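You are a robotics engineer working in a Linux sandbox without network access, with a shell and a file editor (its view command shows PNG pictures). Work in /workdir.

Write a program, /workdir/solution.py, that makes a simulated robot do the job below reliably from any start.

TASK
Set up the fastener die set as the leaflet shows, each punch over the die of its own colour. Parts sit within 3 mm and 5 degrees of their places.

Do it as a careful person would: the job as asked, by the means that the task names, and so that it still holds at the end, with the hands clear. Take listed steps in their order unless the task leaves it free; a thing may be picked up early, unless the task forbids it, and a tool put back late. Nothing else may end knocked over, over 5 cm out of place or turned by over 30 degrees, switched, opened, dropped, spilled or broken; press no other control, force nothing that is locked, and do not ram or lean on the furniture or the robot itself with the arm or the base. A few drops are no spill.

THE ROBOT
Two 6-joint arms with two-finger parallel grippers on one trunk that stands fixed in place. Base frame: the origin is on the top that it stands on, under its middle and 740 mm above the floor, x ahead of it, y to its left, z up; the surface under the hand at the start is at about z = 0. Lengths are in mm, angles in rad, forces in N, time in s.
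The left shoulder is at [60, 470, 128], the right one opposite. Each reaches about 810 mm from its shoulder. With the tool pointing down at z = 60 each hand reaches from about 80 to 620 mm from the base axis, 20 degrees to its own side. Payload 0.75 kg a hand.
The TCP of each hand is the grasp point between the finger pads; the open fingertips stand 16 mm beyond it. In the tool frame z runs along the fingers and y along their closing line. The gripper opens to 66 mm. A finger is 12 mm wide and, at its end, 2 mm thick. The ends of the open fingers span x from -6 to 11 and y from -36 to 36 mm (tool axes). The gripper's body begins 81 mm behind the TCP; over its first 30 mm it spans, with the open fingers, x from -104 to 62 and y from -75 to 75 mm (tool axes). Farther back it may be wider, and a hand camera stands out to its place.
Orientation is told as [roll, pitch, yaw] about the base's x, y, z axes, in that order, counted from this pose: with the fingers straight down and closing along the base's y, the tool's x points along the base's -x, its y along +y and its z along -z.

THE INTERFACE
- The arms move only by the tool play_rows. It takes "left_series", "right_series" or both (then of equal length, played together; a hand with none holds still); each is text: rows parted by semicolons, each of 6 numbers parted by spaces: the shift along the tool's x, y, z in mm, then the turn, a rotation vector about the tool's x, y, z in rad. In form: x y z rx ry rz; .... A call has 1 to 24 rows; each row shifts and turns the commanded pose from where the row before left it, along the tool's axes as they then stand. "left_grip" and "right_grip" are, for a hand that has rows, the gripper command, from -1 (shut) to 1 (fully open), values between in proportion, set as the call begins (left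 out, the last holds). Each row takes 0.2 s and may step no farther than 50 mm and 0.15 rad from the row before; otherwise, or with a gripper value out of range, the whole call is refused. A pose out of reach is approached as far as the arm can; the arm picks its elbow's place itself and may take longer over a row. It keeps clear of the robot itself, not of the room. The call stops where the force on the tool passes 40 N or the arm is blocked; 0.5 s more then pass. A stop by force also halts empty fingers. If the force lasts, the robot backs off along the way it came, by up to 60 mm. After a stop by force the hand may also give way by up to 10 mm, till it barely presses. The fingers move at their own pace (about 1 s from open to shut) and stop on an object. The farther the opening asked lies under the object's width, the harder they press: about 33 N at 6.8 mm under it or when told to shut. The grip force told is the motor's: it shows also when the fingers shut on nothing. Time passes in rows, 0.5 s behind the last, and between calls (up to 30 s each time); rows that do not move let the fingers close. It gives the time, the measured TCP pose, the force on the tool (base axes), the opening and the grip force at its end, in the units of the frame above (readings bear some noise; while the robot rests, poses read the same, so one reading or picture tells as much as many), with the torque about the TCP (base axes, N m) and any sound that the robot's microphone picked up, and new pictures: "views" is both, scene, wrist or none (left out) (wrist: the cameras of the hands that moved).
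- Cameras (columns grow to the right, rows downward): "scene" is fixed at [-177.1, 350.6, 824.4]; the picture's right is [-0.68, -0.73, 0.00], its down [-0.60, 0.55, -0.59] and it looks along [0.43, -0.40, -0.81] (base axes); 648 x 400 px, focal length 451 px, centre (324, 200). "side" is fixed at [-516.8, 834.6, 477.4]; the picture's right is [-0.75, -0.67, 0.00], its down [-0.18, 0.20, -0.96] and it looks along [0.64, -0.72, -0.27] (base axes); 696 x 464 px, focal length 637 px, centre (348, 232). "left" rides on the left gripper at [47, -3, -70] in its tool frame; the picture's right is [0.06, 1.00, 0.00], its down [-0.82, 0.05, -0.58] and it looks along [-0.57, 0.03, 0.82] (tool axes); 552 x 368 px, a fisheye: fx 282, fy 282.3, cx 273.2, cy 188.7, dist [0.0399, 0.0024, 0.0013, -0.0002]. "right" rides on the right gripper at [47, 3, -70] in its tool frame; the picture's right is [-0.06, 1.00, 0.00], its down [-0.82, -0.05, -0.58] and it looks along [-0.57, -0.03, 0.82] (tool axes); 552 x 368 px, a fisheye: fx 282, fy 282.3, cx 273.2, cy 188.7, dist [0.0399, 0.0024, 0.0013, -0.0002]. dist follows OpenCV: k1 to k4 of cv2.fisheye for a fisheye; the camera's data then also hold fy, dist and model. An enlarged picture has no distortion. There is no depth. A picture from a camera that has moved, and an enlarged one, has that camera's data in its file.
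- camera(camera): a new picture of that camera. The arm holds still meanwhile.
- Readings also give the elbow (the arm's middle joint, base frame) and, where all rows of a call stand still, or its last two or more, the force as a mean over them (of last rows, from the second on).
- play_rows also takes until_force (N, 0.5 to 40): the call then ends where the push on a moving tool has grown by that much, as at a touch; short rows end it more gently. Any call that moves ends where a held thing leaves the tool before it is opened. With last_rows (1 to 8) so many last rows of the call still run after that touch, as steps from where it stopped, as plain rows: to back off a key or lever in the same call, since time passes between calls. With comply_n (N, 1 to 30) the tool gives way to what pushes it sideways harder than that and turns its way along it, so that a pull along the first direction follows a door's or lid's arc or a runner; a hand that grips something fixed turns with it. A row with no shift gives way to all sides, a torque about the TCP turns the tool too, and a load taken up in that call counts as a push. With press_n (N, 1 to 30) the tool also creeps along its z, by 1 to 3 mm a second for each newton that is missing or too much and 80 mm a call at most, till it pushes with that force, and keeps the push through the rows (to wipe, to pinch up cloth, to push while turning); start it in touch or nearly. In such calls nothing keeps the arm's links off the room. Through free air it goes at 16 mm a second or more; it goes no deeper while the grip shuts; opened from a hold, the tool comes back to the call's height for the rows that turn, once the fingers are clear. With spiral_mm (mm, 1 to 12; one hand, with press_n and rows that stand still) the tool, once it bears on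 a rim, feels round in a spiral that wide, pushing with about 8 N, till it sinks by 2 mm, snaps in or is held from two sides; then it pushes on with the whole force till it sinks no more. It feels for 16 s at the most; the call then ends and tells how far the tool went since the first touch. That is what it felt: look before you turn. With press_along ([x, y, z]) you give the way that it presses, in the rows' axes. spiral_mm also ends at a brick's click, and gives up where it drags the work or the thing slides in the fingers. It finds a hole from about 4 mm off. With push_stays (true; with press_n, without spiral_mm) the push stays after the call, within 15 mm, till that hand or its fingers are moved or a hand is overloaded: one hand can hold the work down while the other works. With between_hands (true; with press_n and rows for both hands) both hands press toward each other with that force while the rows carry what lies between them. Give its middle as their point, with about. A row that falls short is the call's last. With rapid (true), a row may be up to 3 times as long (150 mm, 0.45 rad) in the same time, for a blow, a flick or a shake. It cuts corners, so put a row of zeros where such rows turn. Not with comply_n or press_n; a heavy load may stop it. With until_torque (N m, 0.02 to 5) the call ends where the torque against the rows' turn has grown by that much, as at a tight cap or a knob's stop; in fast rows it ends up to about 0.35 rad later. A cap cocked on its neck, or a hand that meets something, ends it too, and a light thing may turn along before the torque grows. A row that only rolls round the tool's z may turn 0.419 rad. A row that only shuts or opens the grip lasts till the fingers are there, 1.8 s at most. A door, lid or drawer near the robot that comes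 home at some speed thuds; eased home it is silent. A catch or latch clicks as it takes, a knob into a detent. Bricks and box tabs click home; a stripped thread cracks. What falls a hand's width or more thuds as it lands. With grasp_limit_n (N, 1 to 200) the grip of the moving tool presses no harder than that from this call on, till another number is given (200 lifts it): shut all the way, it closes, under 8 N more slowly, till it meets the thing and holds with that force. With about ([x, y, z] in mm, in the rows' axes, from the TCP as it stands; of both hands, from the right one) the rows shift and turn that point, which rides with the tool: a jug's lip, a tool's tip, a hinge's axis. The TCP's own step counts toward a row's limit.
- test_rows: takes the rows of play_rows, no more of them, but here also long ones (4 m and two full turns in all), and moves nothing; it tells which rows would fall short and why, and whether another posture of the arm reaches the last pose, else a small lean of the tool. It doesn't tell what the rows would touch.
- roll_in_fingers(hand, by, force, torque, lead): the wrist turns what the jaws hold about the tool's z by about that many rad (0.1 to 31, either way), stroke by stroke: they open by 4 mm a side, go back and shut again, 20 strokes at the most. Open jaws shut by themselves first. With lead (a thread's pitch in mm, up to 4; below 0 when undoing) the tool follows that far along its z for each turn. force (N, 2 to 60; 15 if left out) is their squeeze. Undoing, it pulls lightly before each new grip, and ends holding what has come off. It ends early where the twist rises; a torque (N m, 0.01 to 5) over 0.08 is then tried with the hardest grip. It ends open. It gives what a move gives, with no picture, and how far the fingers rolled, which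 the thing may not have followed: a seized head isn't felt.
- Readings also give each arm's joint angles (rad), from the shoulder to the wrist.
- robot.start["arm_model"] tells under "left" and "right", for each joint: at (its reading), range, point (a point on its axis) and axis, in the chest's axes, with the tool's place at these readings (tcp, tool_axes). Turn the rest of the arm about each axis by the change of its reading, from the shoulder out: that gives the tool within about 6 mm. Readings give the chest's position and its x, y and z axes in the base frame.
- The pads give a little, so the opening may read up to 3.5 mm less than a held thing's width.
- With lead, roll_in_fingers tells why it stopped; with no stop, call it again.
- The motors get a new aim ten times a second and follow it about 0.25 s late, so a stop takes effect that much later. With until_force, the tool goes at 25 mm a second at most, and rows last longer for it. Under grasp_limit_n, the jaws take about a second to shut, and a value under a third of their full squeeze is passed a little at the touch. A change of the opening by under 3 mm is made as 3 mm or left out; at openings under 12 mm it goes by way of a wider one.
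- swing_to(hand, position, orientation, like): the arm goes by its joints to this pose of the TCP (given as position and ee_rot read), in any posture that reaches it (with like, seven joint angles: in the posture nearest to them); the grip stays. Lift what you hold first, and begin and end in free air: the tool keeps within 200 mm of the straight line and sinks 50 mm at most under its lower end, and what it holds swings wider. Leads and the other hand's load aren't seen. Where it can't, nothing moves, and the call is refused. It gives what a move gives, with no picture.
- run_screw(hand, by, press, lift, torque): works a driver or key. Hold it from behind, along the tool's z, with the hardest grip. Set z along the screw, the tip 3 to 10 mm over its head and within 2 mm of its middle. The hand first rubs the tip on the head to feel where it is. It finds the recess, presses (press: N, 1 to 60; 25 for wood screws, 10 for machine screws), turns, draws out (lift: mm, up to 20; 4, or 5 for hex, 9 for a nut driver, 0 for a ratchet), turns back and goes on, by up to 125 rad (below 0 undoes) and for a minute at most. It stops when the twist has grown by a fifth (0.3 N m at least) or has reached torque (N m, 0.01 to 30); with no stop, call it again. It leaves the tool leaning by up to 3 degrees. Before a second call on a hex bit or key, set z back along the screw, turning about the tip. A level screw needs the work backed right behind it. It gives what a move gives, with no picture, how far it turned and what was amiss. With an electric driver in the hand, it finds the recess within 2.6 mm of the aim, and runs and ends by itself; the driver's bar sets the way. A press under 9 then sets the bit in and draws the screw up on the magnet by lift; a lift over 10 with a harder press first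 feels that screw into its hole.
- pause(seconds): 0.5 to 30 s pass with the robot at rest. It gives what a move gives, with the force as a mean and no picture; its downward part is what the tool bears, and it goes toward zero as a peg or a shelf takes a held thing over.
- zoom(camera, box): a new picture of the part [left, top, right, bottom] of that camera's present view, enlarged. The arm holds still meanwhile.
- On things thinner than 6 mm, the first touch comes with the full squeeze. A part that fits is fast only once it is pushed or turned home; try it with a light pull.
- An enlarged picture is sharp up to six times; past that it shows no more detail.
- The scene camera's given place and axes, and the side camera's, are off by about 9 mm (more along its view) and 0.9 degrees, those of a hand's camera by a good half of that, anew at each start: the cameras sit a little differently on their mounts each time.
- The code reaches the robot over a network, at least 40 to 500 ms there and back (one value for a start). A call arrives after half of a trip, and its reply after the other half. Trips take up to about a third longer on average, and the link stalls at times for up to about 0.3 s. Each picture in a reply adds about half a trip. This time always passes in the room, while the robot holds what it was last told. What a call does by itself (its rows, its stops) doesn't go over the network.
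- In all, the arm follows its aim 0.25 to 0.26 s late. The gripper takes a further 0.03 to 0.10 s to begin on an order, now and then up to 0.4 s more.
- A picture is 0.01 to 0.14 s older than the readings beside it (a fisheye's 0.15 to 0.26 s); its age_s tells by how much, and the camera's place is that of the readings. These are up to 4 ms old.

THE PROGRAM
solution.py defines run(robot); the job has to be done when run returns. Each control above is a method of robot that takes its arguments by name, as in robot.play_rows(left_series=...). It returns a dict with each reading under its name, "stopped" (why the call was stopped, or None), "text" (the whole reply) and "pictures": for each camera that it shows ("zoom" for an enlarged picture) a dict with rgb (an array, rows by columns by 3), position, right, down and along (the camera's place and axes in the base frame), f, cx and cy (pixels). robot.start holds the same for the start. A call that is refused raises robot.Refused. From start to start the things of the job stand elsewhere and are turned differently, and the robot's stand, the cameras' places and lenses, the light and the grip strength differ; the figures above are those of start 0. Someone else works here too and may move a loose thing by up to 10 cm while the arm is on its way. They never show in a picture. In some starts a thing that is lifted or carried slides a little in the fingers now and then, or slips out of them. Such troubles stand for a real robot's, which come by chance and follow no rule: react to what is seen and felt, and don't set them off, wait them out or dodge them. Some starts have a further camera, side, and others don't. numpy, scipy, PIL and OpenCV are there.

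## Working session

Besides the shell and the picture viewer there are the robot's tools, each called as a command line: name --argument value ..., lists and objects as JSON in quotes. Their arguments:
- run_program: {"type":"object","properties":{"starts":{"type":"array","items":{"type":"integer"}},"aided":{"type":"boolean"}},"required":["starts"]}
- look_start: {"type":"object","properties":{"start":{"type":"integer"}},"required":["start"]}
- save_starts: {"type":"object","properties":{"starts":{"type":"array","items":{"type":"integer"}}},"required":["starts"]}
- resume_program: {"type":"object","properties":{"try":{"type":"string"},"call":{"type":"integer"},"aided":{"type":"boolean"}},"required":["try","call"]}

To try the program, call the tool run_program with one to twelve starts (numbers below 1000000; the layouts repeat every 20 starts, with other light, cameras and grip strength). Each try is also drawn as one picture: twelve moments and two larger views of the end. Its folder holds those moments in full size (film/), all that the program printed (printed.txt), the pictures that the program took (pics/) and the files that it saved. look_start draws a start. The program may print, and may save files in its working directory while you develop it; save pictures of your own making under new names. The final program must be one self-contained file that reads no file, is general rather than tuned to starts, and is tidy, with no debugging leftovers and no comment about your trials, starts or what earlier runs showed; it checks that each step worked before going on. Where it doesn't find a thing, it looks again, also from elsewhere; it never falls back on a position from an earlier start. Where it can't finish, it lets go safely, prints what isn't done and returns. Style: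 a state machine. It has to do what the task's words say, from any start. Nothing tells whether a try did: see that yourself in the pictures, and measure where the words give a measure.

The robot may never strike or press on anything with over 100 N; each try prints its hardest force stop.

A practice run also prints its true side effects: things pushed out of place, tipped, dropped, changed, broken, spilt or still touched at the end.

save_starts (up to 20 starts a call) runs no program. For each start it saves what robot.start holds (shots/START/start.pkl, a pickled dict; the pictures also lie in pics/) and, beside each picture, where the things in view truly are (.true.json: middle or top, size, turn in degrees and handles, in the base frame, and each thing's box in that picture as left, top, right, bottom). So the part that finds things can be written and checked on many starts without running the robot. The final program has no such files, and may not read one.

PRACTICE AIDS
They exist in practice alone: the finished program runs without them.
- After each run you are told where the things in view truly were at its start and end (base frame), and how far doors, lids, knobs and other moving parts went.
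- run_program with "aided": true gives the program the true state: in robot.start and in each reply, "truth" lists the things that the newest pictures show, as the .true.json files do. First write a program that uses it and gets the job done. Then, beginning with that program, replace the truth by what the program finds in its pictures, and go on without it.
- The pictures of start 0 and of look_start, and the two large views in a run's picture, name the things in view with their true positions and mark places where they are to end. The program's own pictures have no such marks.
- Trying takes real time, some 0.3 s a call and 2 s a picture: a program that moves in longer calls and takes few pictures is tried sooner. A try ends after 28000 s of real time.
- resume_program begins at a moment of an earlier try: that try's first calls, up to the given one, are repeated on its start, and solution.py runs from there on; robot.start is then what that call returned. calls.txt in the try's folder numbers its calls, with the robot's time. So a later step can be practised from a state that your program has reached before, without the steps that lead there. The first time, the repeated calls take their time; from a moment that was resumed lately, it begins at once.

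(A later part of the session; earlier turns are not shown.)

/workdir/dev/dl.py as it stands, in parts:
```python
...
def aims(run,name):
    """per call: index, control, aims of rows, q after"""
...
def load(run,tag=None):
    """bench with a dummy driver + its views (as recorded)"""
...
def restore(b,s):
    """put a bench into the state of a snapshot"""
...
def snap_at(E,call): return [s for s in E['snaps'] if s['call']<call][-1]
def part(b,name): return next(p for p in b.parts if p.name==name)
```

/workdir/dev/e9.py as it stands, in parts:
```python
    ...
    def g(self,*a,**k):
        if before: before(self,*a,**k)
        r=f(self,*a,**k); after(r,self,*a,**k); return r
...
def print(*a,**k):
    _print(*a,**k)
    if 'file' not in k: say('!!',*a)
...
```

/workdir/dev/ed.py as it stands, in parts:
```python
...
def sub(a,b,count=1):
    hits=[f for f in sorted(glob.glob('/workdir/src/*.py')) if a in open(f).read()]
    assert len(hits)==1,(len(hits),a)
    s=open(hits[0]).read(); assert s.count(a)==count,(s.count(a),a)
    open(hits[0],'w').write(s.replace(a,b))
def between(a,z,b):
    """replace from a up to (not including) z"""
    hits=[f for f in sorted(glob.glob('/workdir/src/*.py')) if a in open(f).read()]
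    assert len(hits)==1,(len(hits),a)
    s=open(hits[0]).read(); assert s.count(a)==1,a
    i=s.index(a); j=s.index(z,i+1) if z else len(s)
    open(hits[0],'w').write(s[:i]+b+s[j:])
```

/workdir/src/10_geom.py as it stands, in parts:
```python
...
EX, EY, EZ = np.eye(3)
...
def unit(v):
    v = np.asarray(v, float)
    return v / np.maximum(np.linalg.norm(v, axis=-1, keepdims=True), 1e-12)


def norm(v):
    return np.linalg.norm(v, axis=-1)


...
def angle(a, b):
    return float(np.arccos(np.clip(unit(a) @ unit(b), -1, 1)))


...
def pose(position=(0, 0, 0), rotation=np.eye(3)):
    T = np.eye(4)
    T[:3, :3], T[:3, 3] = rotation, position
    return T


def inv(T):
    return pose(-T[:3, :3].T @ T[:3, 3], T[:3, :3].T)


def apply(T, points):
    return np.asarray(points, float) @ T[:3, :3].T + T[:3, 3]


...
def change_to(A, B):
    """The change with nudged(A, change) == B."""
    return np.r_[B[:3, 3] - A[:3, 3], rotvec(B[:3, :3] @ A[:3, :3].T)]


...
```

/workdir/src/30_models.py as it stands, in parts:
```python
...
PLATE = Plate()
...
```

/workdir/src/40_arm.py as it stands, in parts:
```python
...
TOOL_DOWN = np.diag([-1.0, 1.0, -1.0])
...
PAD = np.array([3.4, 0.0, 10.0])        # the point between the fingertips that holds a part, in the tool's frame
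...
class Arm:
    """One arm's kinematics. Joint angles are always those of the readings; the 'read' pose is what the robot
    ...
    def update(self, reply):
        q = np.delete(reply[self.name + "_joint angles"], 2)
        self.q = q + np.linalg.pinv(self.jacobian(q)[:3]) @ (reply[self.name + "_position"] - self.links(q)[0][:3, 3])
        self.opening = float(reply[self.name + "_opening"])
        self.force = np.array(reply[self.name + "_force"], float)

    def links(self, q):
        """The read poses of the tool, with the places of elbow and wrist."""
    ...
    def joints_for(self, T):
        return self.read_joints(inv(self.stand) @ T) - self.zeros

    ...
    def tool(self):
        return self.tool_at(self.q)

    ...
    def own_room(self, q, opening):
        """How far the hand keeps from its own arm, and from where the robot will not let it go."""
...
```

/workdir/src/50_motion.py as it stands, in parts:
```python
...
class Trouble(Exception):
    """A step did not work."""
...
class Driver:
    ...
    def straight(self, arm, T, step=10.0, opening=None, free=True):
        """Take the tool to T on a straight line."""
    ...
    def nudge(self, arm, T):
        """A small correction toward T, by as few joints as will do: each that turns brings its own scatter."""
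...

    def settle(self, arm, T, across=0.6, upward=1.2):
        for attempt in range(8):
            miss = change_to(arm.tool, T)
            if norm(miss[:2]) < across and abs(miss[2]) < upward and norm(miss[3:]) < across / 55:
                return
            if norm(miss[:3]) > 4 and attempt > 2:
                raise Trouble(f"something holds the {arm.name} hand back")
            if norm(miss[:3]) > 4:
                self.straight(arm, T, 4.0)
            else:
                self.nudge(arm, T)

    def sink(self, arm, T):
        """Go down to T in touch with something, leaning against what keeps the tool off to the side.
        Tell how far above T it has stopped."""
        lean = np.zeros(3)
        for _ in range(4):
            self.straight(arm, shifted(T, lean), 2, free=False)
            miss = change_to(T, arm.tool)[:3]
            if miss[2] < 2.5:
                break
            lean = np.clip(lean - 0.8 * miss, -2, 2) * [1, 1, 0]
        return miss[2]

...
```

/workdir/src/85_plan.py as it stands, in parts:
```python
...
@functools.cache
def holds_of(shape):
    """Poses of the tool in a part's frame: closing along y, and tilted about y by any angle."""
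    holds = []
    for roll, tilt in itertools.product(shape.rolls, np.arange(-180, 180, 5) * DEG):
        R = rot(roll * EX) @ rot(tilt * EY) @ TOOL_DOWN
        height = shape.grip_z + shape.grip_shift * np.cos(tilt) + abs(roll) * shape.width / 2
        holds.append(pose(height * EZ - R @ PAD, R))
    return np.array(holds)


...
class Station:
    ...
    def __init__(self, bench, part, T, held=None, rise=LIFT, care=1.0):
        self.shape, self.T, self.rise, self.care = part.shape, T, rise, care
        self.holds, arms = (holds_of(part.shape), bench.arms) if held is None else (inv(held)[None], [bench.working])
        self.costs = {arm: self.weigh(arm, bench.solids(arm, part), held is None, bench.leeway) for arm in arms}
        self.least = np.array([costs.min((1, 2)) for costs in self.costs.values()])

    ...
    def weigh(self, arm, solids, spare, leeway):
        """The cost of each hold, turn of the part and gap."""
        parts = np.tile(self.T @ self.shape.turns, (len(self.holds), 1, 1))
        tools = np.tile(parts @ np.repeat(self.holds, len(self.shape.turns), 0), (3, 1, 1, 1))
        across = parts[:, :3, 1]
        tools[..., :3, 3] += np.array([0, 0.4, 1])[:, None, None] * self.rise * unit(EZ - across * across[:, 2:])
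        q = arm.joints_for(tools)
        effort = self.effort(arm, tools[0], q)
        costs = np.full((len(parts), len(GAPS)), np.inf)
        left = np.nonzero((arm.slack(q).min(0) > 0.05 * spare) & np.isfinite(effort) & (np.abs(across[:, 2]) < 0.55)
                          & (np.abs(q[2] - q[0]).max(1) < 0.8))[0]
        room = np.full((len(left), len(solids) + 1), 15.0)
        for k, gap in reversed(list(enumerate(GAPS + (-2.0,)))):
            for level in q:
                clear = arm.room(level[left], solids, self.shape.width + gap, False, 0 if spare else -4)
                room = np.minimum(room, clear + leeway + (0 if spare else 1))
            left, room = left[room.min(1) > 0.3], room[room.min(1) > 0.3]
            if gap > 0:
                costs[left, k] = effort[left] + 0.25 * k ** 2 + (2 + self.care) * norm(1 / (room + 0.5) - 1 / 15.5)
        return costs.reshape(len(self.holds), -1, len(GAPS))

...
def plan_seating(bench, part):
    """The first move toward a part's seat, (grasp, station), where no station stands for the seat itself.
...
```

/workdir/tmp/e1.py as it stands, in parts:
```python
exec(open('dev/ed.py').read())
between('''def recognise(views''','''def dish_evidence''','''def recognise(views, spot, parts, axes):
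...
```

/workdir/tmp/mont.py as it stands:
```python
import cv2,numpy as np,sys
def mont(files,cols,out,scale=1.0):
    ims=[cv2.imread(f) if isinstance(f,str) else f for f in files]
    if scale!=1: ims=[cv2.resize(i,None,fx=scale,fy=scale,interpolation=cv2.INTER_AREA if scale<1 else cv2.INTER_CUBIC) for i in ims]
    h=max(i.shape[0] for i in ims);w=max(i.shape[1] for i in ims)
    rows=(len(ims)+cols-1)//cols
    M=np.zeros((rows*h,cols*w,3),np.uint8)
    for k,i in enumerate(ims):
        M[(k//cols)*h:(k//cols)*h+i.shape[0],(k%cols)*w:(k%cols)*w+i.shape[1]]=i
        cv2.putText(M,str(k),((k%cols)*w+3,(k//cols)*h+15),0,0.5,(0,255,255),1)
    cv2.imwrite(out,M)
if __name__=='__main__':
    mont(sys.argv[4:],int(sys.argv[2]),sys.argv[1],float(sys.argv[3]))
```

View /workdir/tmp/v.png

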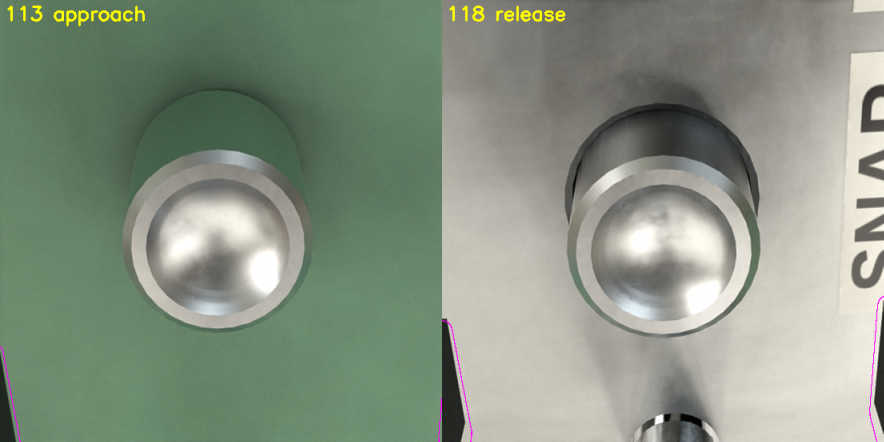

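```bash
cd /workdir && awk '$1>=690' runs/019_start308/say.txt | grep -v 'finish\|recog\|FIND_PARTS\|SURVEY' | cut -c1-130 | head -120
```

```text
694   found snap punch [  57. -350.   19.] 0 eyelet punch [240. -30.  19.] 0 rivet punch [241. -90.  19.] 0 ['punch holder', 'plat
694 == CHOOSE snap punch t=1318 cpu=85
694 !! No way was found to bring the snap punch to its seat.
739   found snap punch [  57. -351.   19.] 0 eyelet punch [240. -30.  19.] 0 rivet punch [241. -90.  19.] 0 ['punch holder', 'plat
739 == CHOOSE snap punch t=1395 cpu=91
739   plan snap punch right beta 55 open 35.0 stop None
739 == APPROACH snap punch t=1395 cpu=91
744   sight snap punch v236 sup 0.79 seen 0.00 [0.3 0.1 0.2 0.1 0.2 0. ]
744 == GRASP snap punch t=1406 cpu=92
746   straight z=57.9 [-0.4  2.8  7.5  0.3  1.6  1.1] F [ 0.7 -2.9  0. ]
747   straight z=57.9 [-0.4  2.8  7.5  0.3  1.6  1.1] F [-0.8 -2.9  0.8]
748   straight z=57.9 [-0.2  1.3 10.2 -0.5  2.1  1.5] F [ 0.1  0.8 -2.3]
749 !! GRASP: the right arm was sent out of its reach
749 == RECOVER snap punch t=1416 cpu=92
752   grip 35.0 35.0
753   straight z=150.0 [3.2 1.6 0.6 0.2 0.7 0.2] F [-2.  -0.8 -4.5]
803   found snap punch [  57. -351.   19.] 0 eyelet punch [240. -30.  19.] 0 rivet punch [241. -90.  19.] 0 ['punch holder', 'plat
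803 == CHOOSE  t=1518 cpu=96
803 !! No way was found to bring the snap punch to its seat.
839   found snap punch [  57. -350.   19.] 0 eyelet punch [240. -30.  19.] 0 rivet punch [241. -90.  19.] 0 ['punch holder', 'plat
839 == CHOOSE snap punch t=1574 cpu=101
839   plan snap punch right beta 45 open 35.0 stop None
839 == APPROACH snap punch t=1574 cpu=102
844   sight snap punch v271 sup 0.82 seen 0.00 [ 1.  -0.3 -0.4 -0.2  0.1  0. ]
844 == GRASP snap punch t=1586 cpu=102
846   straight z=60.0 [-1.4  2.8 14.3  0.6 -0.1 -0.4] F [ 0.4 -4.7 -0.4]
848   straight z=60.0 [-1.8  3.7 13.7  0.9  0.2 -0.3] F [-0.4 -0.4 -1.2]
850   straight z=60.0 [-1.6  3.3 12.7  1.   0.7  0.1] F [ 0.1 -1.1 -1. ]
852   straight z=60.0 [-1.6  2.7 11.9  1.   0.6  0.1] F [-0.3 -4.3  0.9]
852 !! GRASP: something holds the right hand back
852 == RECOVER snap punch t=1598 cpu=102
856   grip 35.0 35.0
857   straight z=150.0 [ 0.2  1.1 -0.6  0.1  0.1 -0.3] F [ 1.1 -0.7 -4.8]
898   found snap punch [  57. -351.   19.] 0 eyelet punch [240. -30.  19.] 0 rivet punch [241. -90.  19.] 0 ['punch holder', 'plat
898 == CHOOSE  t=1683 cpu=107
898   plan snap punch right beta 45 open 35.0 stop None
898 == APPROACH snap punch t=1683 cpu=108
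904   sight snap punch v288 sup 0.78 seen 0.00 [ 0.5  0.4  0.1 -0.3  0.1  0. ]
904 == GRASP snap punch t=1693 cpu=109
906 !! GRASP: the right arm was sent out of its reach
906 == RECOVER snap punch t=1697 cpu=109
910   grip 35.0 35.0
911   straight z=150.0 [ 0.5  0.9 -1.6  0.1 -0.1  0.1] F [-0.6  0.2 -5. ]
955   found snap punch [  57. -350.   19.] 0 eyelet punch [240. -30.  19.] 0 rivet punch [241. -90.  19.] 0 ['punch holder', 'plat
955 == CHOOSE  t=1779 cpu=114
955   plan snap punch right beta 25 open 35.0 stop None
955 == APPROACH snap punch t=1779 cpu=115
961   sight snap punch v308 sup 0.84 seen 0.00 [ 0.5 -0.  -0.2  0.3  0.1  0. ]
961 == GRASP snap punch t=1793 cpu=115
963 !! GRASP: the right arm was sent out of its reach
963 == RECOVER snap punch t=1797 cpu=115
967   grip 35.0 35.0
968   straight z=150.0 [-0.4 -0.6  0.1  0.4  0.2 -0. ] F [-1.  -0.6 -4.8]
1012   found snap punch [  57. -350.   19.] 0 eyelet punch [240. -30.  19.] 0 rivet punch [241. -90.  19.] 0 ['punch holder', 'pla
1012 == CHOOSE  t=1887 cpu=122
1012   plan snap punch right beta 35 open 35.0 stop None
1012 == APPROACH snap punch t=1887 cpu=122
1017   sight snap punch v325 sup 0.87 seen 0.00 [ 0.4 -0.   0.   0.1 -0.7 -0. ]
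1017 == GRASP snap punch t=1896 cpu=123
1019 !! GRASP: the right arm was sent out of its reach
1019 == RECOVER snap punch t=1899 cpu=123
1023   grip 35.0 35.0
1024   straight z=150.0 [ 0.7  0.8  0.6  0.1  0.  -0.3] F [-0.5  0.3 -4.6]
1078   found snap punch [  57. -351.   19.] 0 eyelet punch [240. -30.  19.] 0 rivet punch [241. -90.  19.] 0 ['punch holder', 'pla
1078 == CHOOSE  t=2008 cpu=128
1078   plan snap punch right beta 55 open 29.0 stop None
1078 == APPROACH snap punch t=2008 cpu=129
1084   sight snap punch v346 sup 0.82 seen 0.00 [ 0.7 -0.2 -0.4 -0.2  0.1 -0. ]
1084 == GRASP snap punch t=2021 cpu=130
1086 !! GRASP: the right arm was sent out of its reach
1086 == RECOVER snap punch t=2025 cpu=130
1090   grip 29.1 29.1
1091   straight z=150.0 [-0.7  1.7 -0.5  0.6 -0.1 -0.4] F [ 0.2 -0.8 -4.3]
1135   found snap punch [  57. -351.   19.] 0 eyelet punch [240. -30.  19.] 0 rivet punch [241. -90.  19.] 0 ['punch holder', 'pla
1135 == CHOOSE  t=2104 cpu=136
1135   plan snap punch right beta 45 open 25.0 stop None
1135 == APPROACH snap punch t=2104 cpu=136
1137 !! APPROACH: the right arm was stopped: stopped in row 19 (right hand): the arm was blocked (arm near the robot's body); the 
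1137 == RECOVER snap punch t=2112 cpu=136
1141   grip 25.0 24.4
1142   straight z=150.0 [-0.6  0.9 -0.4  0.5  0.1 -0.2] F [-0.4 -0.3 -4.5]
1184   found snap punch [  57. -351.   19.] 0 eyelet punch [240. -30.  19.] 0 rivet punch [241. -90.  19.] 0 ['punch holder', 'pla
1184 == CHOOSE  t=2191 cpu=142
1184   plan snap punch right beta 45 open 35.0 stop None
1184 == APPROACH snap punch t=2191 cpu=142
1188   sight snap punch v384 sup 0.79 seen 0.00 [ 0.5 -0.2 -0.1 -0.1 -0.   0. ]
1188 == GRASP snap punch t=2200 cpu=143
1189   straight z=59.7 [ 0.1 -0.5  0.5 -0.   0.2  0.1] F [-0.8  1.2  1.9]
1189   settle [ 0.1 -0.5  0.5 -0.   0.2  0.1] F [-0.8  1.2  1.9]
1190   straight z=35.7 [-0.4  1.2 -0.5  0.1  0.   0.1] F [-0.1  1.   3.8]
1191   settle [ 0.5  0.2 -0.9 -0.4  0.  -0.2] F [-1.   0.   1.9]
1193   grip 0 17.4
1194   straight z=79.9 [ 0.9  1.4 -0.4  0.2 -0.4  0.1] F [-0.5  0.4 -5.3]
1194 == CARRY snap punch t=2213 cpu=143
1196   sight snap punch v385 sup 0.79 seen 0.00 [ 0.3 -0.1 -0.1  0.1  0.4 -0. ]
1201   sight snap punch v386 sup 0.89 seen 0.00 [ 0.1 -0.4  0.2  0.   0.1 -0. ]
1201 == INSERT snap punch t=2227 cpu=144
1202   straight z=119.4 [-0.4 -1.4 -1.1 -0.4 -0.   0.1] F [-0.3  1.4  3. ]
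1204   seat v387 [ 0.2  0.1 -0.3 -0.1 -0.1 -0. ]
1205   sight snap punch v388 sup 0.90 seen 0.00 [-0.1  0.4  0.2 -0.1 -0.1 -0. ]
1206   straight z=113.7 [-0.4 -0.6 -0.4 -0.3  0.1  0. ] F [-0.6  0.4  2.9]
1213   settle [-0.8  0.4  1.1  0.7  0.4 -0.5] F [ 1.9  5.7 -3.9]
1214   straight z=105.2 [ 0.1  0.4  1.8  0.3 -0.2 -0.1] F [-1.3 -3.9  2.1]
1215   straight z=91.2 [-0.5 -0.4  0.9  0.1 -0.1  0.2] F [0.6 1.8 3.4]
1216   straight z=86.2 [ 0.1 -0.1  2.7  0.3 -0.1  0.1] F [0.7 1.6 5.7]
1217   straight z=86.2 [-0.1  0.7  2.9  0.4  0.1  0. ] F [-1.1 -6.   2.5]
1218   straight z=86.2 [-0.2  1.2  2.8  0.3  0.1 -0.1] F [2.1 2.3 4.9]
1219   straight z=86.2 [-0.3  1.8  2.8  0.6  0.2  0. ] F [1.4 3.4 5.9]
1219 == RELEASE snap punch t=2259 cpu=144
1221   grip 35.0 34.4
1222   straight z=135.7 [-0.5  0.1 -0.6 -0.1 -0.2  0.1] F [ 0.8  0.1 -4.9]
1224   sight snap punch v389 sup 0.91 seen 0.00 [-0.   0.2  0.8  0.3  0.2  0. ]
1224 == CHOOSE  t=2266 cpu=145
1224   plan eyelet punch right beta 0 open 35.0 stop None
1224 == APPROACH eyelet punch t=2266 cpu=146
1228   sight eyelet punch v390 sup 0.87 seen 0.00 [-0.2  0.4 -0.3  0.   0.  -0. ]
1228 == GRASP eyelet punch t=2276 cpu=146
1229   straight z=65.3 [-0.   0.   0.2 -0.1  0.2  0. ] F [1.1 1.3 2.9]
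1229   settle [-0.   0.   0.2 -0.1  0.2  0. ] F [1.1 1.3 2.9]
1230   straight z=41.3 [-0.3 -0.7 -0.3 -0.   0.2 -0. ] F [0.9 1.2 3.3]
```

```bash
cd /workdir && cat > tmp/o.py <<'E'
exec(open('dev/dl.py').read())
import re
for run in sorted(glob.glob('runs/01[2-9]_*')):
    try: L=pickle.load(open(run+'/log.pkl','rb'))
    except Exception: continue
    st=L[0][2]
    for i,(n,k,d) in enumerate(L):
        t=d.get('text','')
        if 'out of reach' in t or 'blocked' in t:
            name='right' if 'right_series' in k else 'left'
            p=np.array(d[name+'_position'])-[60,-470 if name=='right' else 470,0]
            R=Rotation.from_euler('xyz',d[name+'_ee_rot']).as_matrix()@TOOL_DOWN
            rad=unit(p*[1,1,0]); tan=np.cross(EZ,rad)
            print(run[5:],i,'r%.0f z%.0f'%(norm(p[:2]),p[2]),'zdir',(R[:,2]@np.array([rad,tan]).T).round(2),'xdir',(R[:,0]@np.array([rad,tan]).T).round(2),np.delete(d[name+'_joint angles'],2).round(2),d[name+'_opening'])
            if run.endswith('019_start308') and i in (749,963,1137): print('    ',[l for l in t.split('\n') if 'reach' in l or 'blocked' in l][0][:600])
E
python tmp/o.py
```

```text
013_start306 404 r162 z33 zdir [-0.15  0.08] xdir [-0.28 -0.96] [ 0.93 -0.28  2.6   0.08  0.99 -1.42] 52.0
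013_start306 405 r157 z36 zdir [-0.18  0.08] xdir [-0.29 -0.96] [ 0.93 -0.3   2.6   0.08  1.02 -1.41] 52.0
013_start306 406 r157 z36 zdir [-0.18  0.08] xdir [-0.29 -0.96] [ 0.93 -0.3   2.6   0.08  1.02 -1.41] 52.0
013_start306 407 r157 z36 zdir [-0.18  0.08] xdir [-0.29 -0.96] [ 0.93 -0.3   2.6   0.08  1.02 -1.41] 52.0
013_start306 408 r157 z36 zdir [-0.18  0.08] xdir [-0.29 -0.96] [ 0.93 -0.3   2.6   0.08  1.02 -1.41] 52.0
013_start306 409 r157 z36 zdir [-0.18  0.08] xdir [-0.29 -0.96] [ 0.93 -0.3   2.6   0.08  1.02 -1.41] 52.0
013_start306 410 r154 z38 zdir [-0.18  0.08] xdir [-0.29 -0.96] [ 0.93 -0.3   2.6   0.07  1.04 -1.4 ] 52.0
013_start306 411 r154 z38 zdir [-0.18  0.08] xdir [-0.29 -0.96] [ 0.93 -0.3   2.6   0.07  1.04 -1.4 ] 52.0
013_start306 412 r154 z38 zdir [-0.18  0.08] xdir [-0.29 -0.96] [ 0.93 -0.3   2.6   0.07  1.04 -1.4 ] 52.0
013_start306 451 r146 z73 zdir [-0.18 -0.01] xdir [-0.35 -0.94] [ 1.03 -0.44  2.56 -0.01  1.21 -1.19] 52.0
013_start306 488 r155 z72 zdir [-0.19 -0.04] xdir [-0.21 -0.98] [ 1.01 -0.39  2.53 -0.04  1.21 -1.3 ] 48.0
013_start306 491 r148 z71 zdir [-0.23 -0.06] xdir [-0.17 -0.98] [ 1.01 -0.38  2.53 -0.05  1.23 -1.3 ] 48.0
013_start306 527 r157 z63 zdir [-0.17 -0.02] xdir [-0.25 -0.97] [ 1.03 -0.39  2.55 -0.02  1.15 -1.28] 52.0
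013_start306 533 r159 z39 zdir [-0.16 -0.01] xdir [-0.28 -0.96] [ 1.02 -0.32  2.6  -0.01  1.02 -1.27] 52.0
013_start306 534 r156 z45 zdir [-0.17 -0.01] xdir [-0.28 -0.96] [ 1.02 -0.34  2.59 -0.01  1.06 -1.26] 52.0
013_start306 580 r160 z40 zdir [-0.15  0.08] xdir [-0.29 -0.96] [ 0.93 -0.32  2.6   0.08  1.02 -1.4 ] 52.0
013_start306 581 r157 z47 zdir [-0.16  0.08] xdir [-0.29 -0.96] [ 0.93 -0.35  2.59  0.08  1.06 -1.41] 52.0
013_start306 782 r155 z76 zdir [-0.14  0.06] xdir [-0.28 -0.96] [ 0.89 -0.44  2.54  0.06  1.19 -1.38] 52.0
013_start306 785 r155 z62 zdir [-0.13  0.05] xdir [-0.28 -0.96] [ 0.9  -0.43  2.58  0.05  1.12 -1.37] 52.0
013_start306 786 r151 z70 zdir [-0.12  0.05] xdir [-0.28 -0.96] [ 0.89 -0.47  2.58  0.04  1.15 -1.36] 52.0
013_start306 854 r552 z301 zdir [0.29 0.48] xdir [0.93 0.05] [-0.05  0.77  0.22  0.59  1.86  3.05] 66.0
013_start306 855 r552 z302 zdir [0.29 0.48] xdir [0.93 0.05] [-0.05  0.77  0.22  0.59  1.87  3.06] 66.0
013_start306 877 r564 z350 zdir [0.49 0.39] xdir [0.65 0.43] [1.31 0.67 0.26 0.49 1.7  2.56] 66.0
016_start308 589 r128 z69 zdir [-0.71  0.05] xdir [-0.7   0.04] [1.6  0.01 2.37 0.02 1.55 0.02] 35.0
016_start308 644 r131 z100 zdir [-0.42  0.18] xdir [-0.82  0.35] [ 1.65 -0.33  2.44  0.11  1.49  0.2 ] 35.0
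016_start308 700 r126 z87 zdir [-0.4   0.13] xdir [-0.87  0.24] [ 1.49 -0.34  2.48  0.08  1.43  0.12] 35.0
016_start308 755 r135 z83 zdir [-0.74 -0.15] xdir [-0.66 -0.07] [ 1.76  0.04  2.31 -0.07  1.64 -0.01] 35.0
016_start308 807 r122 z104 zdir [-0.66 -0.38] xdir [-0.56 -0.33] [ 1.98 -0.07  2.36 -0.18  1.7  -0.18] 35.0
016_start308 848 r128 z96 zdir [-0.65  0.3 ] xdir [-0.64  0.28] [ 1.38 -0.07  2.35  0.14  1.65  0.14] 35.0
016_start308 900 r142 z85 zdir [-0.46 -0.53] xdir [-0.53 -0.48] [ 2.18 -0.08  2.4  -0.3   1.56 -0.22] 35.0
016_start308 951 r135 z87 zdir [-0.38 -0.08] xdir [-0.87 -0.31] [ 1.82 -0.34  2.47 -0.05  1.4  -0.24] 35.0
016_start308 997 r136 z100 zdir [-0.36  0.35] xdir [ 0.55 -0.67] [ 1.22 -0.31  2.44  0.22  1.49 -2.67] 35.0
016_start308 1052 r128 z89 zdir [-0.42 -0.24] xdir [0.56 0.69] [ 1.61 -0.3   2.46 -0.14  1.46  2.57] 35.0
016_start308 1095 r122 z101 zdir [-0.64  0.01] xdir [-0.76  0.11] [ 1.84 -0.17  2.38  0.    1.62  0.1 ] 35.0
016_start308 1144 r143 z87 zdir [-0.39 -0.15] xdir [0.69 0.6 ] [ 1.94 -0.28  2.44 -0.1   1.42  2.62] 35.0
016_start308 1201 r133 z93 zdir [-0.33  0.25] xdir [-0.75  0.51] [ 1.27 -0.37  2.48  0.17  1.43  0.29] 35.0
016_start308 1253 r129 z86 zdir [-0.58  0.04] xdir [-0.82 -0.01] [ 1.58 -0.17  2.4   0.02  1.52 -0.04] 35.0
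016_start308 1308 r123 z51 zdir [-0.58  0.09] xdir [-0.8   0.11] [ 1.55 -0.08  2.47  0.05  1.38  0.04] 35.0
016_start308 1359 r128 z113 zdir [-0.6   0.05] xdir [-0.8   0.05] [ 1.6  -0.21  2.35  0.03  1.65  0.02] 35.0
016_start308 1406 r126 z106 zdir [-0.48  0.44] xdir [-0.57  0.5 ] [ 1.21 -0.21  2.41  0.24  1.62  0.28] 35.0
016_start308 1466 r148 z82 zdir [-0.24 -0.64] xdir [-0.37 -0.63] [ 1.94 -0.14  2.47 -0.42  1.48 -0.32] 35.0
016_start308 1520 r131 z96 zdir [-0.45  0.13] xdir [ 0.61 -0.68] [ 1.5  -0.3   2.43  0.08  1.49 -2.49] 35.0
016_start308 1578 r129 z93 zdir [-0.73  0.24] xdir [-0.61  0.19] [1.45 0.01 2.32 0.11 1.68 0.1 ] 35.0
016_start308 1633 r155 z90 zdir [-0.33 -0.62] xdir [-0.27 -0.66] [ 2.34 -0.1   2.4  -0.39  1.54 -0.49] 35.0
016_start308 1685 r126 z100 zdir [-0.52  0.28] xdir [-0.72  0.36] [ 1.39 -0.22  2.41  0.15  1.57  0.18] 35.0
016_start308 1732 r122 z105 zdir [-0.39 -0.59] xdir [-0.39 -0.59] [ 2.24 -0.2   2.45 -0.32  1.62 -0.35] 35.0
016_start308 1783 r138 z84 zdir [-0.55  0.43] xdir [-0.61  0.38] [ 1.23 -0.06  2.38  0.23  1.57  0.16] 35.0
016_start308 1833 r145 z94 zdir [-0.48 -0.23] xdir [-0.73 -0.43] [ 2.12 -0.2   2.38 -0.14  1.51 -0.28] 35.0
016_start308 1886 r137 z74 zdir [-0.44 -0.17] xdir [-0.82 -0.34] [ 1.95 -0.23  2.46 -0.1   1.4  -0.2 ] 35.0
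016_start308 1938 r137 z86 zdir [-0.27 -0.42] xdir [-0.46 -0.73] [ 2.   -0.32  2.5  -0.28  1.42 -0.48] 35.0
016_start308 2011 r140 z99 zdir [-0.29  0.45] xdir [-0.53  0.66] [ 0.97 -0.3   2.46  0.3   1.48  0.39] 35.0
016_start308 2064 r121 z110 zdir [-0.46  0.48] xdir [ 0.52 -0.53] [ 1.2  -0.23  2.42  0.25  1.64 -2.84] 35.0
016_start308 2112 r145 z93 zdir [-0.32  0.56] xdir [-0.25  0.73] [ 0.94 -0.18  2.44  0.35  1.52  0.56] 35.0
017_start308 63 r229 z329 zdir [-0.33  0.  ] xdir [-0.94  0.  ] [ 1.57 -0.17  1.46  0.    2.19  0.  ] 25.2
019_start308 745 r130 z70 zdir [-0.82  0.02] xdir [-0.58 -0.03] [ 1.63  0.14  2.31  0.01  1.65 -0.04] 35.0
019_start308 749 r126 z74 zdir [-0.83  0.02] xdir [-0.56 -0.04] [ 1.63  0.14  2.31  0.01  1.67 -0.04] 35.0
     right hand out of reach, approached as far as the arm can: row 4 (row 4: the arm would meet the robot's body; short by 3.0 mm and 0.017 rad)
019_start308 845 r128 z79 zdir [-0.71  0.1 ] xdir [-0.69  0.09] [ 1.57 -0.01  2.36  0.04  1.59  0.04] 35.0
019_start308 847 r129 z78 zdir [-0.7  0.1] xdir [-0.7   0.09] [ 1.57 -0.01  2.36  0.05  1.58  0.04] 35.0
019_start308 849 r129 z77 zdir [-0.7  0.1] xdir [-0.7   0.07] [ 1.57 -0.01  2.36  0.05  1.58  0.02] 35.0
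019_start308 851 r128 z76 zdir [-0.7  0.1] xdir [-0.7   0.08] [ 1.57 -0.01  2.37  0.05  1.58  0.02] 35.0
019_start308 900 r126 z95 zdir [-0.71  0.03] xdir [-0.7   0.02] [ 1.63 -0.06  2.34  0.01  1.66  0.  ] 35.0
019_start308 905 r126 z95 zdir [-0.71  0.03] xdir [-0.7   0.02] [ 1.63 -0.06  2.34  0.01  1.65  0.  ] 35.0
019_start308 958 r126 z90 zdir [-0.43  0.04] xdir [-0.9   0.06] [ 1.6  -0.33  2.47  0.02  1.44  0.03] 35.0
019_start308 962 r126 z88 zdir [-0.42  0.04] xdir [-0.9   0.07] [ 1.61 -0.33  2.47  0.03  1.44  0.03] 35.0
019_start308 1014 r125 z96 zdir [-0.58  0.04] xdir [-0.81  0.02] [ 1.62 -0.2   2.4   0.02  1.57 -0.01] 35.0
019_start308 1018 r126 z96 zdir [-0.58  0.04] xdir [-0.81  0.02] [ 1.62 -0.2   2.4   0.02  1.57 -0.01] 35.0
019_start308 1081 r129 z92 zdir [-0.79  0.26] xdir [-0.53  0.17] [1.44 0.08 2.3  0.12 1.73 0.09] 29.1
019_start308 1085 r130 z89 zdir [-0.78  0.26] xdir [-0.54  0.17] [1.44 0.09 2.3  0.12 1.72 0.09] 29.1
019_start308 1137 r129 z87 zdir [-0.68  0.19] xdir [-0.7   0.13] [ 1.46 -0.04  2.35  0.09  1.61  0.03] 24.4
     stopped in row 19 (right hand): the arm was blocked (arm near the robot's body); the commanded pose is now the measured one
```

```bash
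cd /workdir && cat > tmp/o2.py <<'E'
exec(open('dev/dl.py').read())
run='runs/019_start308'; L=pickle.load(open(run+'/log.pkl','rb')); arm=Arm('right',L[0][2])
for i in [742,745,746,749,842,845,851,900,958,1014,1081,1137,1186,1189,1190,1191,1194]:
    n,k,d=L[i]; name='right'; arm.update(d)
    p=np.array(d[name+'_position'])-[60,-470,0]
    R=Rotation.from_euler('xyz',d[name+'_ee_rot']).as_matrix()@TOOL_DOWN
    rad=unit(p*[1,1,0]); tan=np.cross(EZ,rad); B=np.array([rad,tan]).T
    tips=apply(pose(p,R),[(x,s*arm.opening/2,16) for x in(-2,8.4) for s in(-1,1)]); t=tips[norm(tips[:,:2]).argmin()]
    print(i,n,p.round(),'tip r%.0f z%.0f'%(norm(t[:2]),t[2]),'zdir',(R[:,2]@B).round(2),'xdir',(R[:,0]@B).round(2),arm.q.round(2),arm.opening,arm.own_room(arm.q[None],arm.opening),'OOR'*('out of reach' in d['text']))
E
python tmp/o2.py; ls runs/017* runs/018*; cat dev/e11.py; tail -60 runs/018*/say.txt | cut -c1-200
```

```text
742 play_rows [ -9. 128.  83.] tip r112 z80 zdir [-0.82  0.02] xdir [-0.58 -0.02] [ 1.63  0.1   2.3   0.01  1.69 -0.03] 35.0 [-1.93] 
745 play_rows [ -9. 129.  70.] tip r113 z68 zdir [-0.82  0.02] xdir [-0.58 -0.03] [ 1.63  0.15  2.31  0.01  1.65 -0.04] 35.0 [-1.49] OOR
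746 swing_to [ -9. 128.  70.] tip r112 z68 zdir [-0.82  0.02] xdir [-0.57 -0.02] [ 1.63  0.15  2.31  0.01  1.65 -0.03] 35.0 [-2.7] 
749 play_rows [ -9. 126.  74.] tip r110 z73 zdir [-0.83  0.02] xdir [-0.56 -0.04] [ 1.63  0.14  2.31  0.01  1.67 -0.04] 35.0 [-4.77] OOR
842 play_rows [ -9. 128.  86.] tip r110 z81 zdir [-0.7  0.1] xdir [-0.7   0.09] [ 1.57 -0.03  2.35  0.05  1.62  0.04] 35.0 [-2.16] 
845 play_rows [ -9. 128.  79.] tip r110 z73 zdir [-0.71  0.1 ] xdir [-0.69  0.09] [ 1.57 -0.01  2.36  0.05  1.59  0.04] 35.0 [-3.38] OOR
851 play_rows [ -9. 128.  76.] tip r110 z71 zdir [-0.7  0.1] xdir [-0.7   0.08] [ 1.57 -0.01  2.36  0.05  1.58  0.02] 35.0 [-3.25] OOR
900 play_rows [-10. 125.  95.] tip r109 z90 zdir [-0.71  0.03] xdir [-0.7   0.02] [ 1.63 -0.06  2.34  0.01  1.65  0.  ] 35.0 [0.24] OOR
958 play_rows [ -8. 126.  90.] tip r112 z79 zdir [-0.43  0.04] xdir [-0.9   0.06] [ 1.6  -0.33  2.47  0.02  1.45  0.03] 35.0 [-1.17] OOR
1014 play_rows [-10. 125.  96.] tip r110 z88 zdir [-0.58  0.04] xdir [-0.81  0.02] [ 1.62 -0.2   2.4   0.02  1.57 -0.01] 35.0 [-0.12] OOR
1081 play_rows [ -7. 129.  92.] tip r108 z90 zdir [-0.79  0.26] xdir [-0.53  0.17] [1.44 0.08 2.3  0.12 1.73 0.09] 29.1 [-0.72] OOR
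1137 play_rows [ -4. 129.  87.] tip r110 z81 zdir [-0.68  0.19] xdir [-0.7   0.13] [ 1.46 -0.04  2.35  0.09  1.61  0.03] 24.4 [-2.95] 
1186 play_rows [ -7. 126.  86.] tip r106 z80 zdir [-0.7   0.15] xdir [-0.68  0.14] [ 1.51 -0.03  2.36  0.07  1.62  0.06] 34.7 [-6.19] 
1189 play_rows [ -7. 125.  65.] tip r105 z60 zdir [-0.71  0.15] xdir [-0.68  0.14] [1.51 0.03 2.38 0.07 1.54 0.06] 34.7 [-7.92] 
1190 play_rows [ -8. 126.  40.] tip r107 z35 zdir [-0.7   0.15] xdir [-0.68  0.15] [1.52 0.11 2.4  0.07 1.44 0.06] 34.7 [-4.54] 
1191 play_rows [ -7. 126.  40.] tip r106 z35 zdir [-0.71  0.15] xdir [-0.67  0.14] [1.51 0.11 2.4  0.07 1.44 0.06] 34.7 [-5.41] 
1194 play_rows [ -6. 127.  84.] tip r108 z79 zdir [-0.71  0.14] xdir [-0.68  0.14] [ 1.51 -0.02  2.35  0.07  1.62  0.07] 17.4 [-4.52] 
runs/017_start308:
calls.txt
film
film.png
log.pkl
pics
printed.txt
say.txt
solution.py
views.pkl

runs/018_start308:
calls.txt
film
film.png
log.pkl
pics
printed.txt
say.txt
solution.py
views.pkl
def main(robot):
    d=Driver(robot); a=d.arms[1]; out=[]
    def P(az,r,z,lean,yaw):
        return pose(a.shoulder*[1,1,0],rot(az*DEG*EZ))@pose((r,0,z),rot(lean*DEG*EY)@TOOL_DOWN@rot(yaw*DEG*EZ))
    for op in (66,25):
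      for az in (90,0,45,135) if op==25 else (90,):
        S=P(az,240,290,-10,0)
        d.follow(a,joint_line(a,a.q,a.read_joints(S),40),op); d.anchor(a); S=a.links(a.aim)[0]
        for z,lean,yaw in itertools.product((25,40,60,90,130,180),(0,20,40,60,75),(0,45,90,135,170) if az==90 and op==25 else (0,90)):
            if az!=90 and lean not in (20,60): continue
            A,B=P(az,230,z,lean,yaw),P(az,70,z,lean,yaw)
            rows=[np.r_[M[:3,3],rotvec(M[:3,:3])] for M in (inv(S)@A,inv(A)@B)]
            t=robot.test_rows(right_series='; '.join(' '.join('%.4f'%v for v in r) for r in rows))['text']
            say(op,az,z,lean,yaw,'|',' '.join(l for l in t.split('\n') if not l.startswith('truth'))[:400])
run=logged(main)
229 25 0 90 20 0 | right hand would fall short: row 2 (row 2: the arm would meet the robot's body; short by 56.0 mm and 0.0 rad; no clear posture reaches the last pose from here)
230 25 0 90 20 90 | right hand would fall short: row 2 (row 2: the arm would meet the robot's body; short by 59.0 mm and 0.0 rad; no clear posture reaches the last pose from here)
231 25 0 90 60 0 | right hand would fall short: row 2 (row 2: the arm would meet the robot's body; short by 57.0 mm and 0.0 rad; no clear posture reaches the last pose from here)
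232 25 0 90 60 90 | right hand would fall short: row 2 (row 2: the arm would meet the robot's body; short by 46.0 mm and 0.0 rad; no clear posture reaches the last pose from here)
233 25 0 130 20 0 | every row is in reach
234 25 0 130 20 90 | every row is in reach
235 25 0 130 60 0 | every row is in reach
236 25 0 130 60 90 | every row is in reach
237 25 0 180 20 0 | every row is in reach
238 25 0 180 20 90 | every row is in reach
239 25 0 180 60 0 | every row is in reach
240 25 0 180 60 90 | every row is in reach
243 25 45 25 20 0 | right hand would fall short: row 2 (row 2: the arm would meet the robot's body; short by 58.0 mm and 0.0 rad; no clear posture reaches the last pose from here)
244 25 45 25 20 90 | right hand would fall short: row 2 (row 2: the arm would meet the robot's body; short by 71.0 mm and 0.0 rad; no clear posture reaches the last pose from here)
245 25 45 25 60 0 | right hand would fall short: row 2 (row 2: the arm would meet the robot's body; short by 56.0 mm and 0.0 rad; no clear posture reaches the last pose from here)
246 25 45 25 60 90 | right hand would fall short: row 2 (row 2: the arm would meet the robot's body; short by 66.0 mm and 0.0 rad; no clear posture reaches the last pose from here)
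247 25 45 40 20 0 | right hand would fall short: row 2 (row 2: the arm would meet the robot's body; short by 60.0 mm and 0.0 rad; no clear posture reaches the last pose from here)
248 25 45 40 20 90 | right hand would fall short: row 2 (row 2: the arm would meet the robot's body; short by 70.0 mm and 0.0 rad; no clear posture reaches the last pose from here)
249 25 45 40 60 0 | right hand would fall short: row 2 (row 2: the arm would meet the robot's body; short by 66.0 mm and 0.0 rad; no clear posture reaches the last pose from here)
250 25 45 40 60 90 | right hand would fall short: row 2 (row 2: the arm would meet the robot's body; short by 69.0 mm and 0.0 rad; no clear posture reaches the last pose from here)
251 25 45 60 20 0 | right hand would fall short: row 2 (row 2: the arm would meet the robot's body; short by 62.0 mm and 0.0 rad; no clear posture reaches the last pose from here)
252 25 45 60 20 90 | right hand would fall short: row 2 (row 2: the arm would meet the robot's body; short by 69.0 mm and 0.0 rad; no clear posture reaches the last pose from here)
253 25 45 60 60 0 | right hand would fall short: row 2 (row 2: the arm would meet the robot's body; short by 66.0 mm and 0.0 rad; no clear posture reaches the last pose from here)
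254 25 45 60 60 90 | right hand would fall short: row 2 (row 2: the arm would meet the robot's body; short by 69.0 mm and 0.0 rad; no clear posture reaches the last pose from here)
255 25 45 90 20 0 | right hand would fall short: row 2 (row 2: the arm would meet the robot's body; short by 62.0 mm and 0.0 rad; no clear posture reaches the last pose from here)
256 25 45 90 20 90 | right hand would fall short: row 2 (row 2: the arm would meet the robot's body; short by 67.0 mm and 0.0 rad; no clear posture reaches the last pose from here)
257 25 45 90 60 0 | right hand would fall short: row 2 (row 2: the arm would meet the robot's body; short by 63.0 mm and 0.0 rad; no clear posture reaches the last pose from here)
258 25 45 90 60 90 | right hand would fall short: row 2 (row 2: the arm would meet the robot's body; short by 55.0 mm and 0.0 rad; no clear posture reaches the last pose from here)
259 25 45 130 20 0 | every row is in reach
260 25 45 130 20 90 | every row is in reach
261 25 45 130 60 0 | every row is in reach
262 25 45 130 60 90 | every row is in reach
263 25 45 180 20 0 | every row is in reach
264 25 45 180 20 90 | every row is in reach
265 25 45 180 60 0 | every row is in reach
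266 25 45 180 60 90 | every row is in reach
269 25 135 25 20 0 | right hand would fall short: row 2 (row 2: the arm would meet the robot's body; short by 65.0 mm and 0.0 rad; no clear posture reaches the last pose from here)
270 25 135 25 20 90 | right hand would fall short: row 2 (row 2: the arm would meet the robot's body; short by 66.0 mm and 0.0 rad; no clear posture reaches the last pose from here)
271 25 135 25 60 0 | right hand would fall short: row 2 (row 2: the arm would meet the robot's body; short by 51.0 mm and 0.0 rad; no clear posture reaches the last pose from here)
272 25 135 25 60 90 | right hand would fall short: row 2 (row 2: the arm would meet the robot's body; short by 61.0 mm and 0.0 rad; no clear posture reaches the last pose from here)
273 25 135 40 20 0 | right hand would fall short: row 2 (row 2: the arm would meet the robot's body; short by 59.0 mm and 0.0 rad; no clear posture reaches the last pose from here)
274 25 135 40 20 90 | right hand would fall short: row 2 (row 2: the arm would meet the robot's body; short by 65.0 mm and 0.0 rad; no clear posture reaches the last pose from here)
275 25 135 40 60 0 | right hand would fall short: row 2 (row 2: the arm would meet the robot's body; short by 61.0 mm and 0.0 rad; no clear posture reaches the last pose from here)
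276 25 135 40 60 90 | right hand would fall short: row 2 (row 2: the arm would meet the robot's body; short by 64.0 mm and 0.0 rad; no clear posture reaches the last pose from here)
277 25 135 60 20 0 | right hand would fall short: row 2 (row 2: the arm would meet the robot's body; short by 58.0 mm and 0.0 rad; no clear posture reaches the last pose from here)
278 25 135 60 20 90 | right hand would fall short: row 2 (row 2: the arm would meet the robot's body; short by 64.0 mm and 0.0 rad; no clear posture reaches the last pose from here)
279 25 135 60 60 0 | right hand would fall short: row 2 (row 2: the arm would meet the robot's body; short by 61.0 mm and 0.0 rad; no clear posture reaches the last pose from here)
280 25 135 60 60 90 | right hand would fall short: row 2 (row 2: the arm would meet the robot's body; short by 64.0 mm and 0.0 rad; no clear posture reaches the last pose from here)
281 25 135 90 20 0 | right hand would fall short: row 2 (row 2: the arm would meet the robot's body; short by 58.0 mm and 0.0 rad; no clear posture reaches the last pose from here)
282 25 135 90 20 90 | right hand would fall short: row 2 (row 2: the arm would meet the robot's body; short by 61.0 mm and 0.0 rad; no clear posture reaches the last pose from here)
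283 25 135 90 60 0 | right hand would fall short: row 2 (row 2: the arm would meet the robot's body; short by 60.0 mm and 0.0 rad; no clear posture reaches the last pose from here)
284 25 135 90 60 90 | right hand would fall short: row 2 (row 2: the arm would meet the robot's body; short by 58.0 mm and 0.0 rad; no clear posture reaches the last pose from here)
285 25 135 130 20 0 | every row is in reach
286 25 135 130 20 90 | every row is in reach
287 25 135 130 60 0 | every row is in reach
288 25 135 130 60 90 | every row is in reach
289 25 135 180 20 0 | every row is in reach
290 25 135 180 20 90 | every row is in reach
291 25 135 180 60 0 | every row is in reach
292 25 135 180 60 90 | every row is in reach
```

```bash
cd /workdir && cat > tmp/o3.py <<'E'
exec(open('dev/dl.py').read())
import re
run='runs/019_start308'; arm,A=aims(run,'right')
for i,n,aim,q,d in A:
    if i in [742,745,747,748,749,842,845,847,900,958,1014,1081,1137,1185,1186,1189,1190,1191,1194]:
        out=[]
        for qq in list(aim[-5:])+[q]:
            T=arm.links(qq)[0]
            tips=apply(T,[(x,s*d['right_opening']/2,16) for x in(-2,8.4) for s in(-1,1)])-[60,-470,0]; t=tips[norm(tips[:,:2]).argmin()]
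            out.append('%.0f,%.0f,%.0f'%tuple(t))
        m=re.search(r'as far as the arm can: (.*)',d['text'])
        print(i,n,len(aim),*out,m.group(1)[:150] if m else '')
L=pickle.load(open(run+'/log.pkl','rb'))
for i in (1186,1189): print([l for l in L[i][2]['text'].split('\n') if not l.startswith('truth')][:3],[k for k in L[i][1]])
E
python tmp/o3.py
```

```text
742 play_rows 2 9,108,83 9,108,83 -25,109,81 
745 play_rows 7 9,110,81 9,109,75 9,108,68 9,107,62 9,107,62 -25,110,68 row 6 (row 6: the arm would meet the robot's body; short by 7.0 mm and 0.017 rad)
747 play_rows 6 10,110,69 10,109,66 10,108,64 10,107,62 10,107,62 10,111,68 
748 play_rows 6 10,108,67 10,107,64 10,106,62 10,105,60 10,105,60 -25,107,72 
749 play_rows 7 10,105,68 10,104,65 10,104,62 10,103,59 10,103,59 -25,107,73 row 4 (row 4: the arm would meet the robot's body; short by 3.0 mm and 0.017 rad)
842 play_rows 5 3,122,85 6,114,84 7,110,83 7,109,83 7,109,83 7,110,81 
845 play_rows 7 9,109,76 9,108,71 9,107,65 10,107,60 10,107,60 8,109,73 row 5 (row 5: the arm would meet the robot's body; short by 6.0 mm and 0.0 rad)
847 play_rows 6 9,109,70 9,108,67 9,107,63 10,107,60 10,107,60 7,110,73 row 3 (row 3: the arm would meet the robot's body; short by 3.0 mm and 0.0 rad)
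900 play_rows 16 9,108,119 8,108,95 8,108,84 8,107,80 8,107,80 9,109,90 row 14 (row 14: the arm would meet the robot's body; short by 6.0 mm and 0.0 rad)
958 play_rows 9 9,120,85 9,113,80 8,109,78 8,108,78 8,108,78 9,112,79 row 7 (row 7: the arm would meet the robot's body; short by 5.0 mm and 0.035 rad)
1014 play_rows 12 7,108,119 7,109,94 7,109,82 7,108,79 7,108,79 8,109,88 row 10 (row 10: the arm would meet the robot's body; short by 6.0 mm and 0.0 rad)
1081 play_rows 7 3,106,125 2,107,99 2,107,87 2,107,83 2,107,83 3,108,90 row 6 (row 6: the arm would meet the robot's body; short by 4.0 mm and 0.0 rad)
1137 play_rows 20 8,115,83 3,110,82 0,107,82 -1,106,82 -1,106,82 4,109,81 
1185 swing_to 1 141,80,265 140,80,261 
1186 play_rows 14 24,120,92 13,112,85 8,107,82 7,106,81 7,106,81 8,106,80 
1189 play_rows 6 7,106,76 7,106,71 7,105,65 7,105,60 7,105,60 8,105,60 
1190 play_rows 9 7,105,46 7,105,43 7,105,39 7,106,36 7,106,36 7,107,35 
1191 play_rows 3 7,105,36 8,104,37 8,104,37 8,106,35 
1194 play_rows 10 1,113,66 1,113,72 1,112,78 1,112,83 1,112,83 0,108,79 
['t: 2199.1', 'left_position: [310.0, 471.2, 324.7]', 'left_ee_rot: [0.002, -0.299, 0.003]'] ['right_grip', 'right_series']
['t: 2203.5', 'left_position: [310.0, 471.2, 324.7]', 'left_ee_rot: [0.002, -0.299, 0.003]'] ['right_series']
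```

```bash
cd /workdir && cat dev/ed.py && cp -r src bak/src_019 && python - <<'E'
exec(open('dev/ed.py').read())
sub('''def holds_of(shape):
    """Poses of the tool in a part's frame: closing along y, and tilted about y by any angle."""''','''def holds_of(shape, edging):
    """Poses of the tool in a part's frame: closing along y, and tilted about y by any angle. With edging, tilted
    fingers hold the part so much nearer to their edge, and reach less far past it."""''')
sub("pose(height * EZ - R @ PAD, R)","pose(height * EZ - R @ (PAD + edging * np.sin(2 * tilt) * EX), R)")
sub('''        self.holds, arms = (holds_of(part.shape), bench.arms) if held is None else (inv(held)[None], [bench.working])
''','''        if held is None:
            self.holds, arms = holds_of(part.shape, 0 if part.shape is PLATE else bench.leeway), bench.arms
        else:
            self.holds, arms = inv(held)[None], [bench.working]
''')
sub('''        room = np.full((len(left), len(solids) + 1), 15.0)
''','''        room = np.full((len(left), len(solids) + 1), 15.0)
        allowed = np.r_[[leeway] * len(solids), leeway / 5] + (0 if spare else 1)
''')
sub("clear + leeway + (0 if spare else 1))","clear + allowed)")
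between("    def settle(","    def sink(",'''    def settle(self, arm, T, across=0.6, upward=1.2):
        wide_misses = 0
        for _ in range(8):
            miss = change_to(arm.tool, T)
            if norm(miss[:2]) < across and abs(miss[2]) < upward and norm(miss[3:]) < across / 55:
                return
            if norm(miss[:3]) < 4:
                self.nudge(arm, T)
            elif wide_misses < 3:
                wide_misses += 1
                self.straight(arm, T, 4.0)
            else:
                raise Trouble(f"something holds the {arm.name} hand back")

''')
E
cat > tmp/p8.py <<'E'
exec(open('dev/dl.py').read())
b,V,E=load('runs/019_start308',[]); restore(b,snap_at(E,740)); p=part(b,'snap punch')
for lw in (0,2,4,6,8):
    b.leeway=lw; g,s=plan_seating(b,p)
    print(lw, g and ('beta %d'%np.degrees(np.arctan2(-g.hold[0,2],-g.hold[2,2])),g.opening,g.arm.own_room(g.arm.joints_for(np.array([g.tool(h) for h in (0,20,45)])),g.opening)), s and s.T[:3,3])
E
python tmp/p8.py; grep -n "def sink" src/50_motion.py
```

```text
import glob
def sub(a,b,count=1):
    hits=[f for f in sorted(glob.glob('/workdir/src/*.py')) if a in open(f).read()]
    assert len(hits)==1,(len(hits),a)
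    s=open(hits[0]).read(); assert s.count(a)==count,(s.count(a),a)
    open(hits[0],'w').write(s.replace(a,b))
def between(a,z,b):
    """replace from a up to (not including) z"""
    hits=[f for f in sorted(glob.glob('/workdir/src/*.py')) if a in open(f).read()]
    assert len(hits)==1,(len(hits),a)
    s=open(hits[0]).read(); assert s.count(a)==1,a
    i=s.index(a); j=s.index(z,i+1) if z else len(s)
    open(hits[0],'w').write(s[:i]+b+s[j:])
0 None None
2 None None
4 None None
6 None None
8 ('beta 40', 35.0, array([ 3.64,  0.08, -0.11])) None
177:    def sink(self, arm, T):
```

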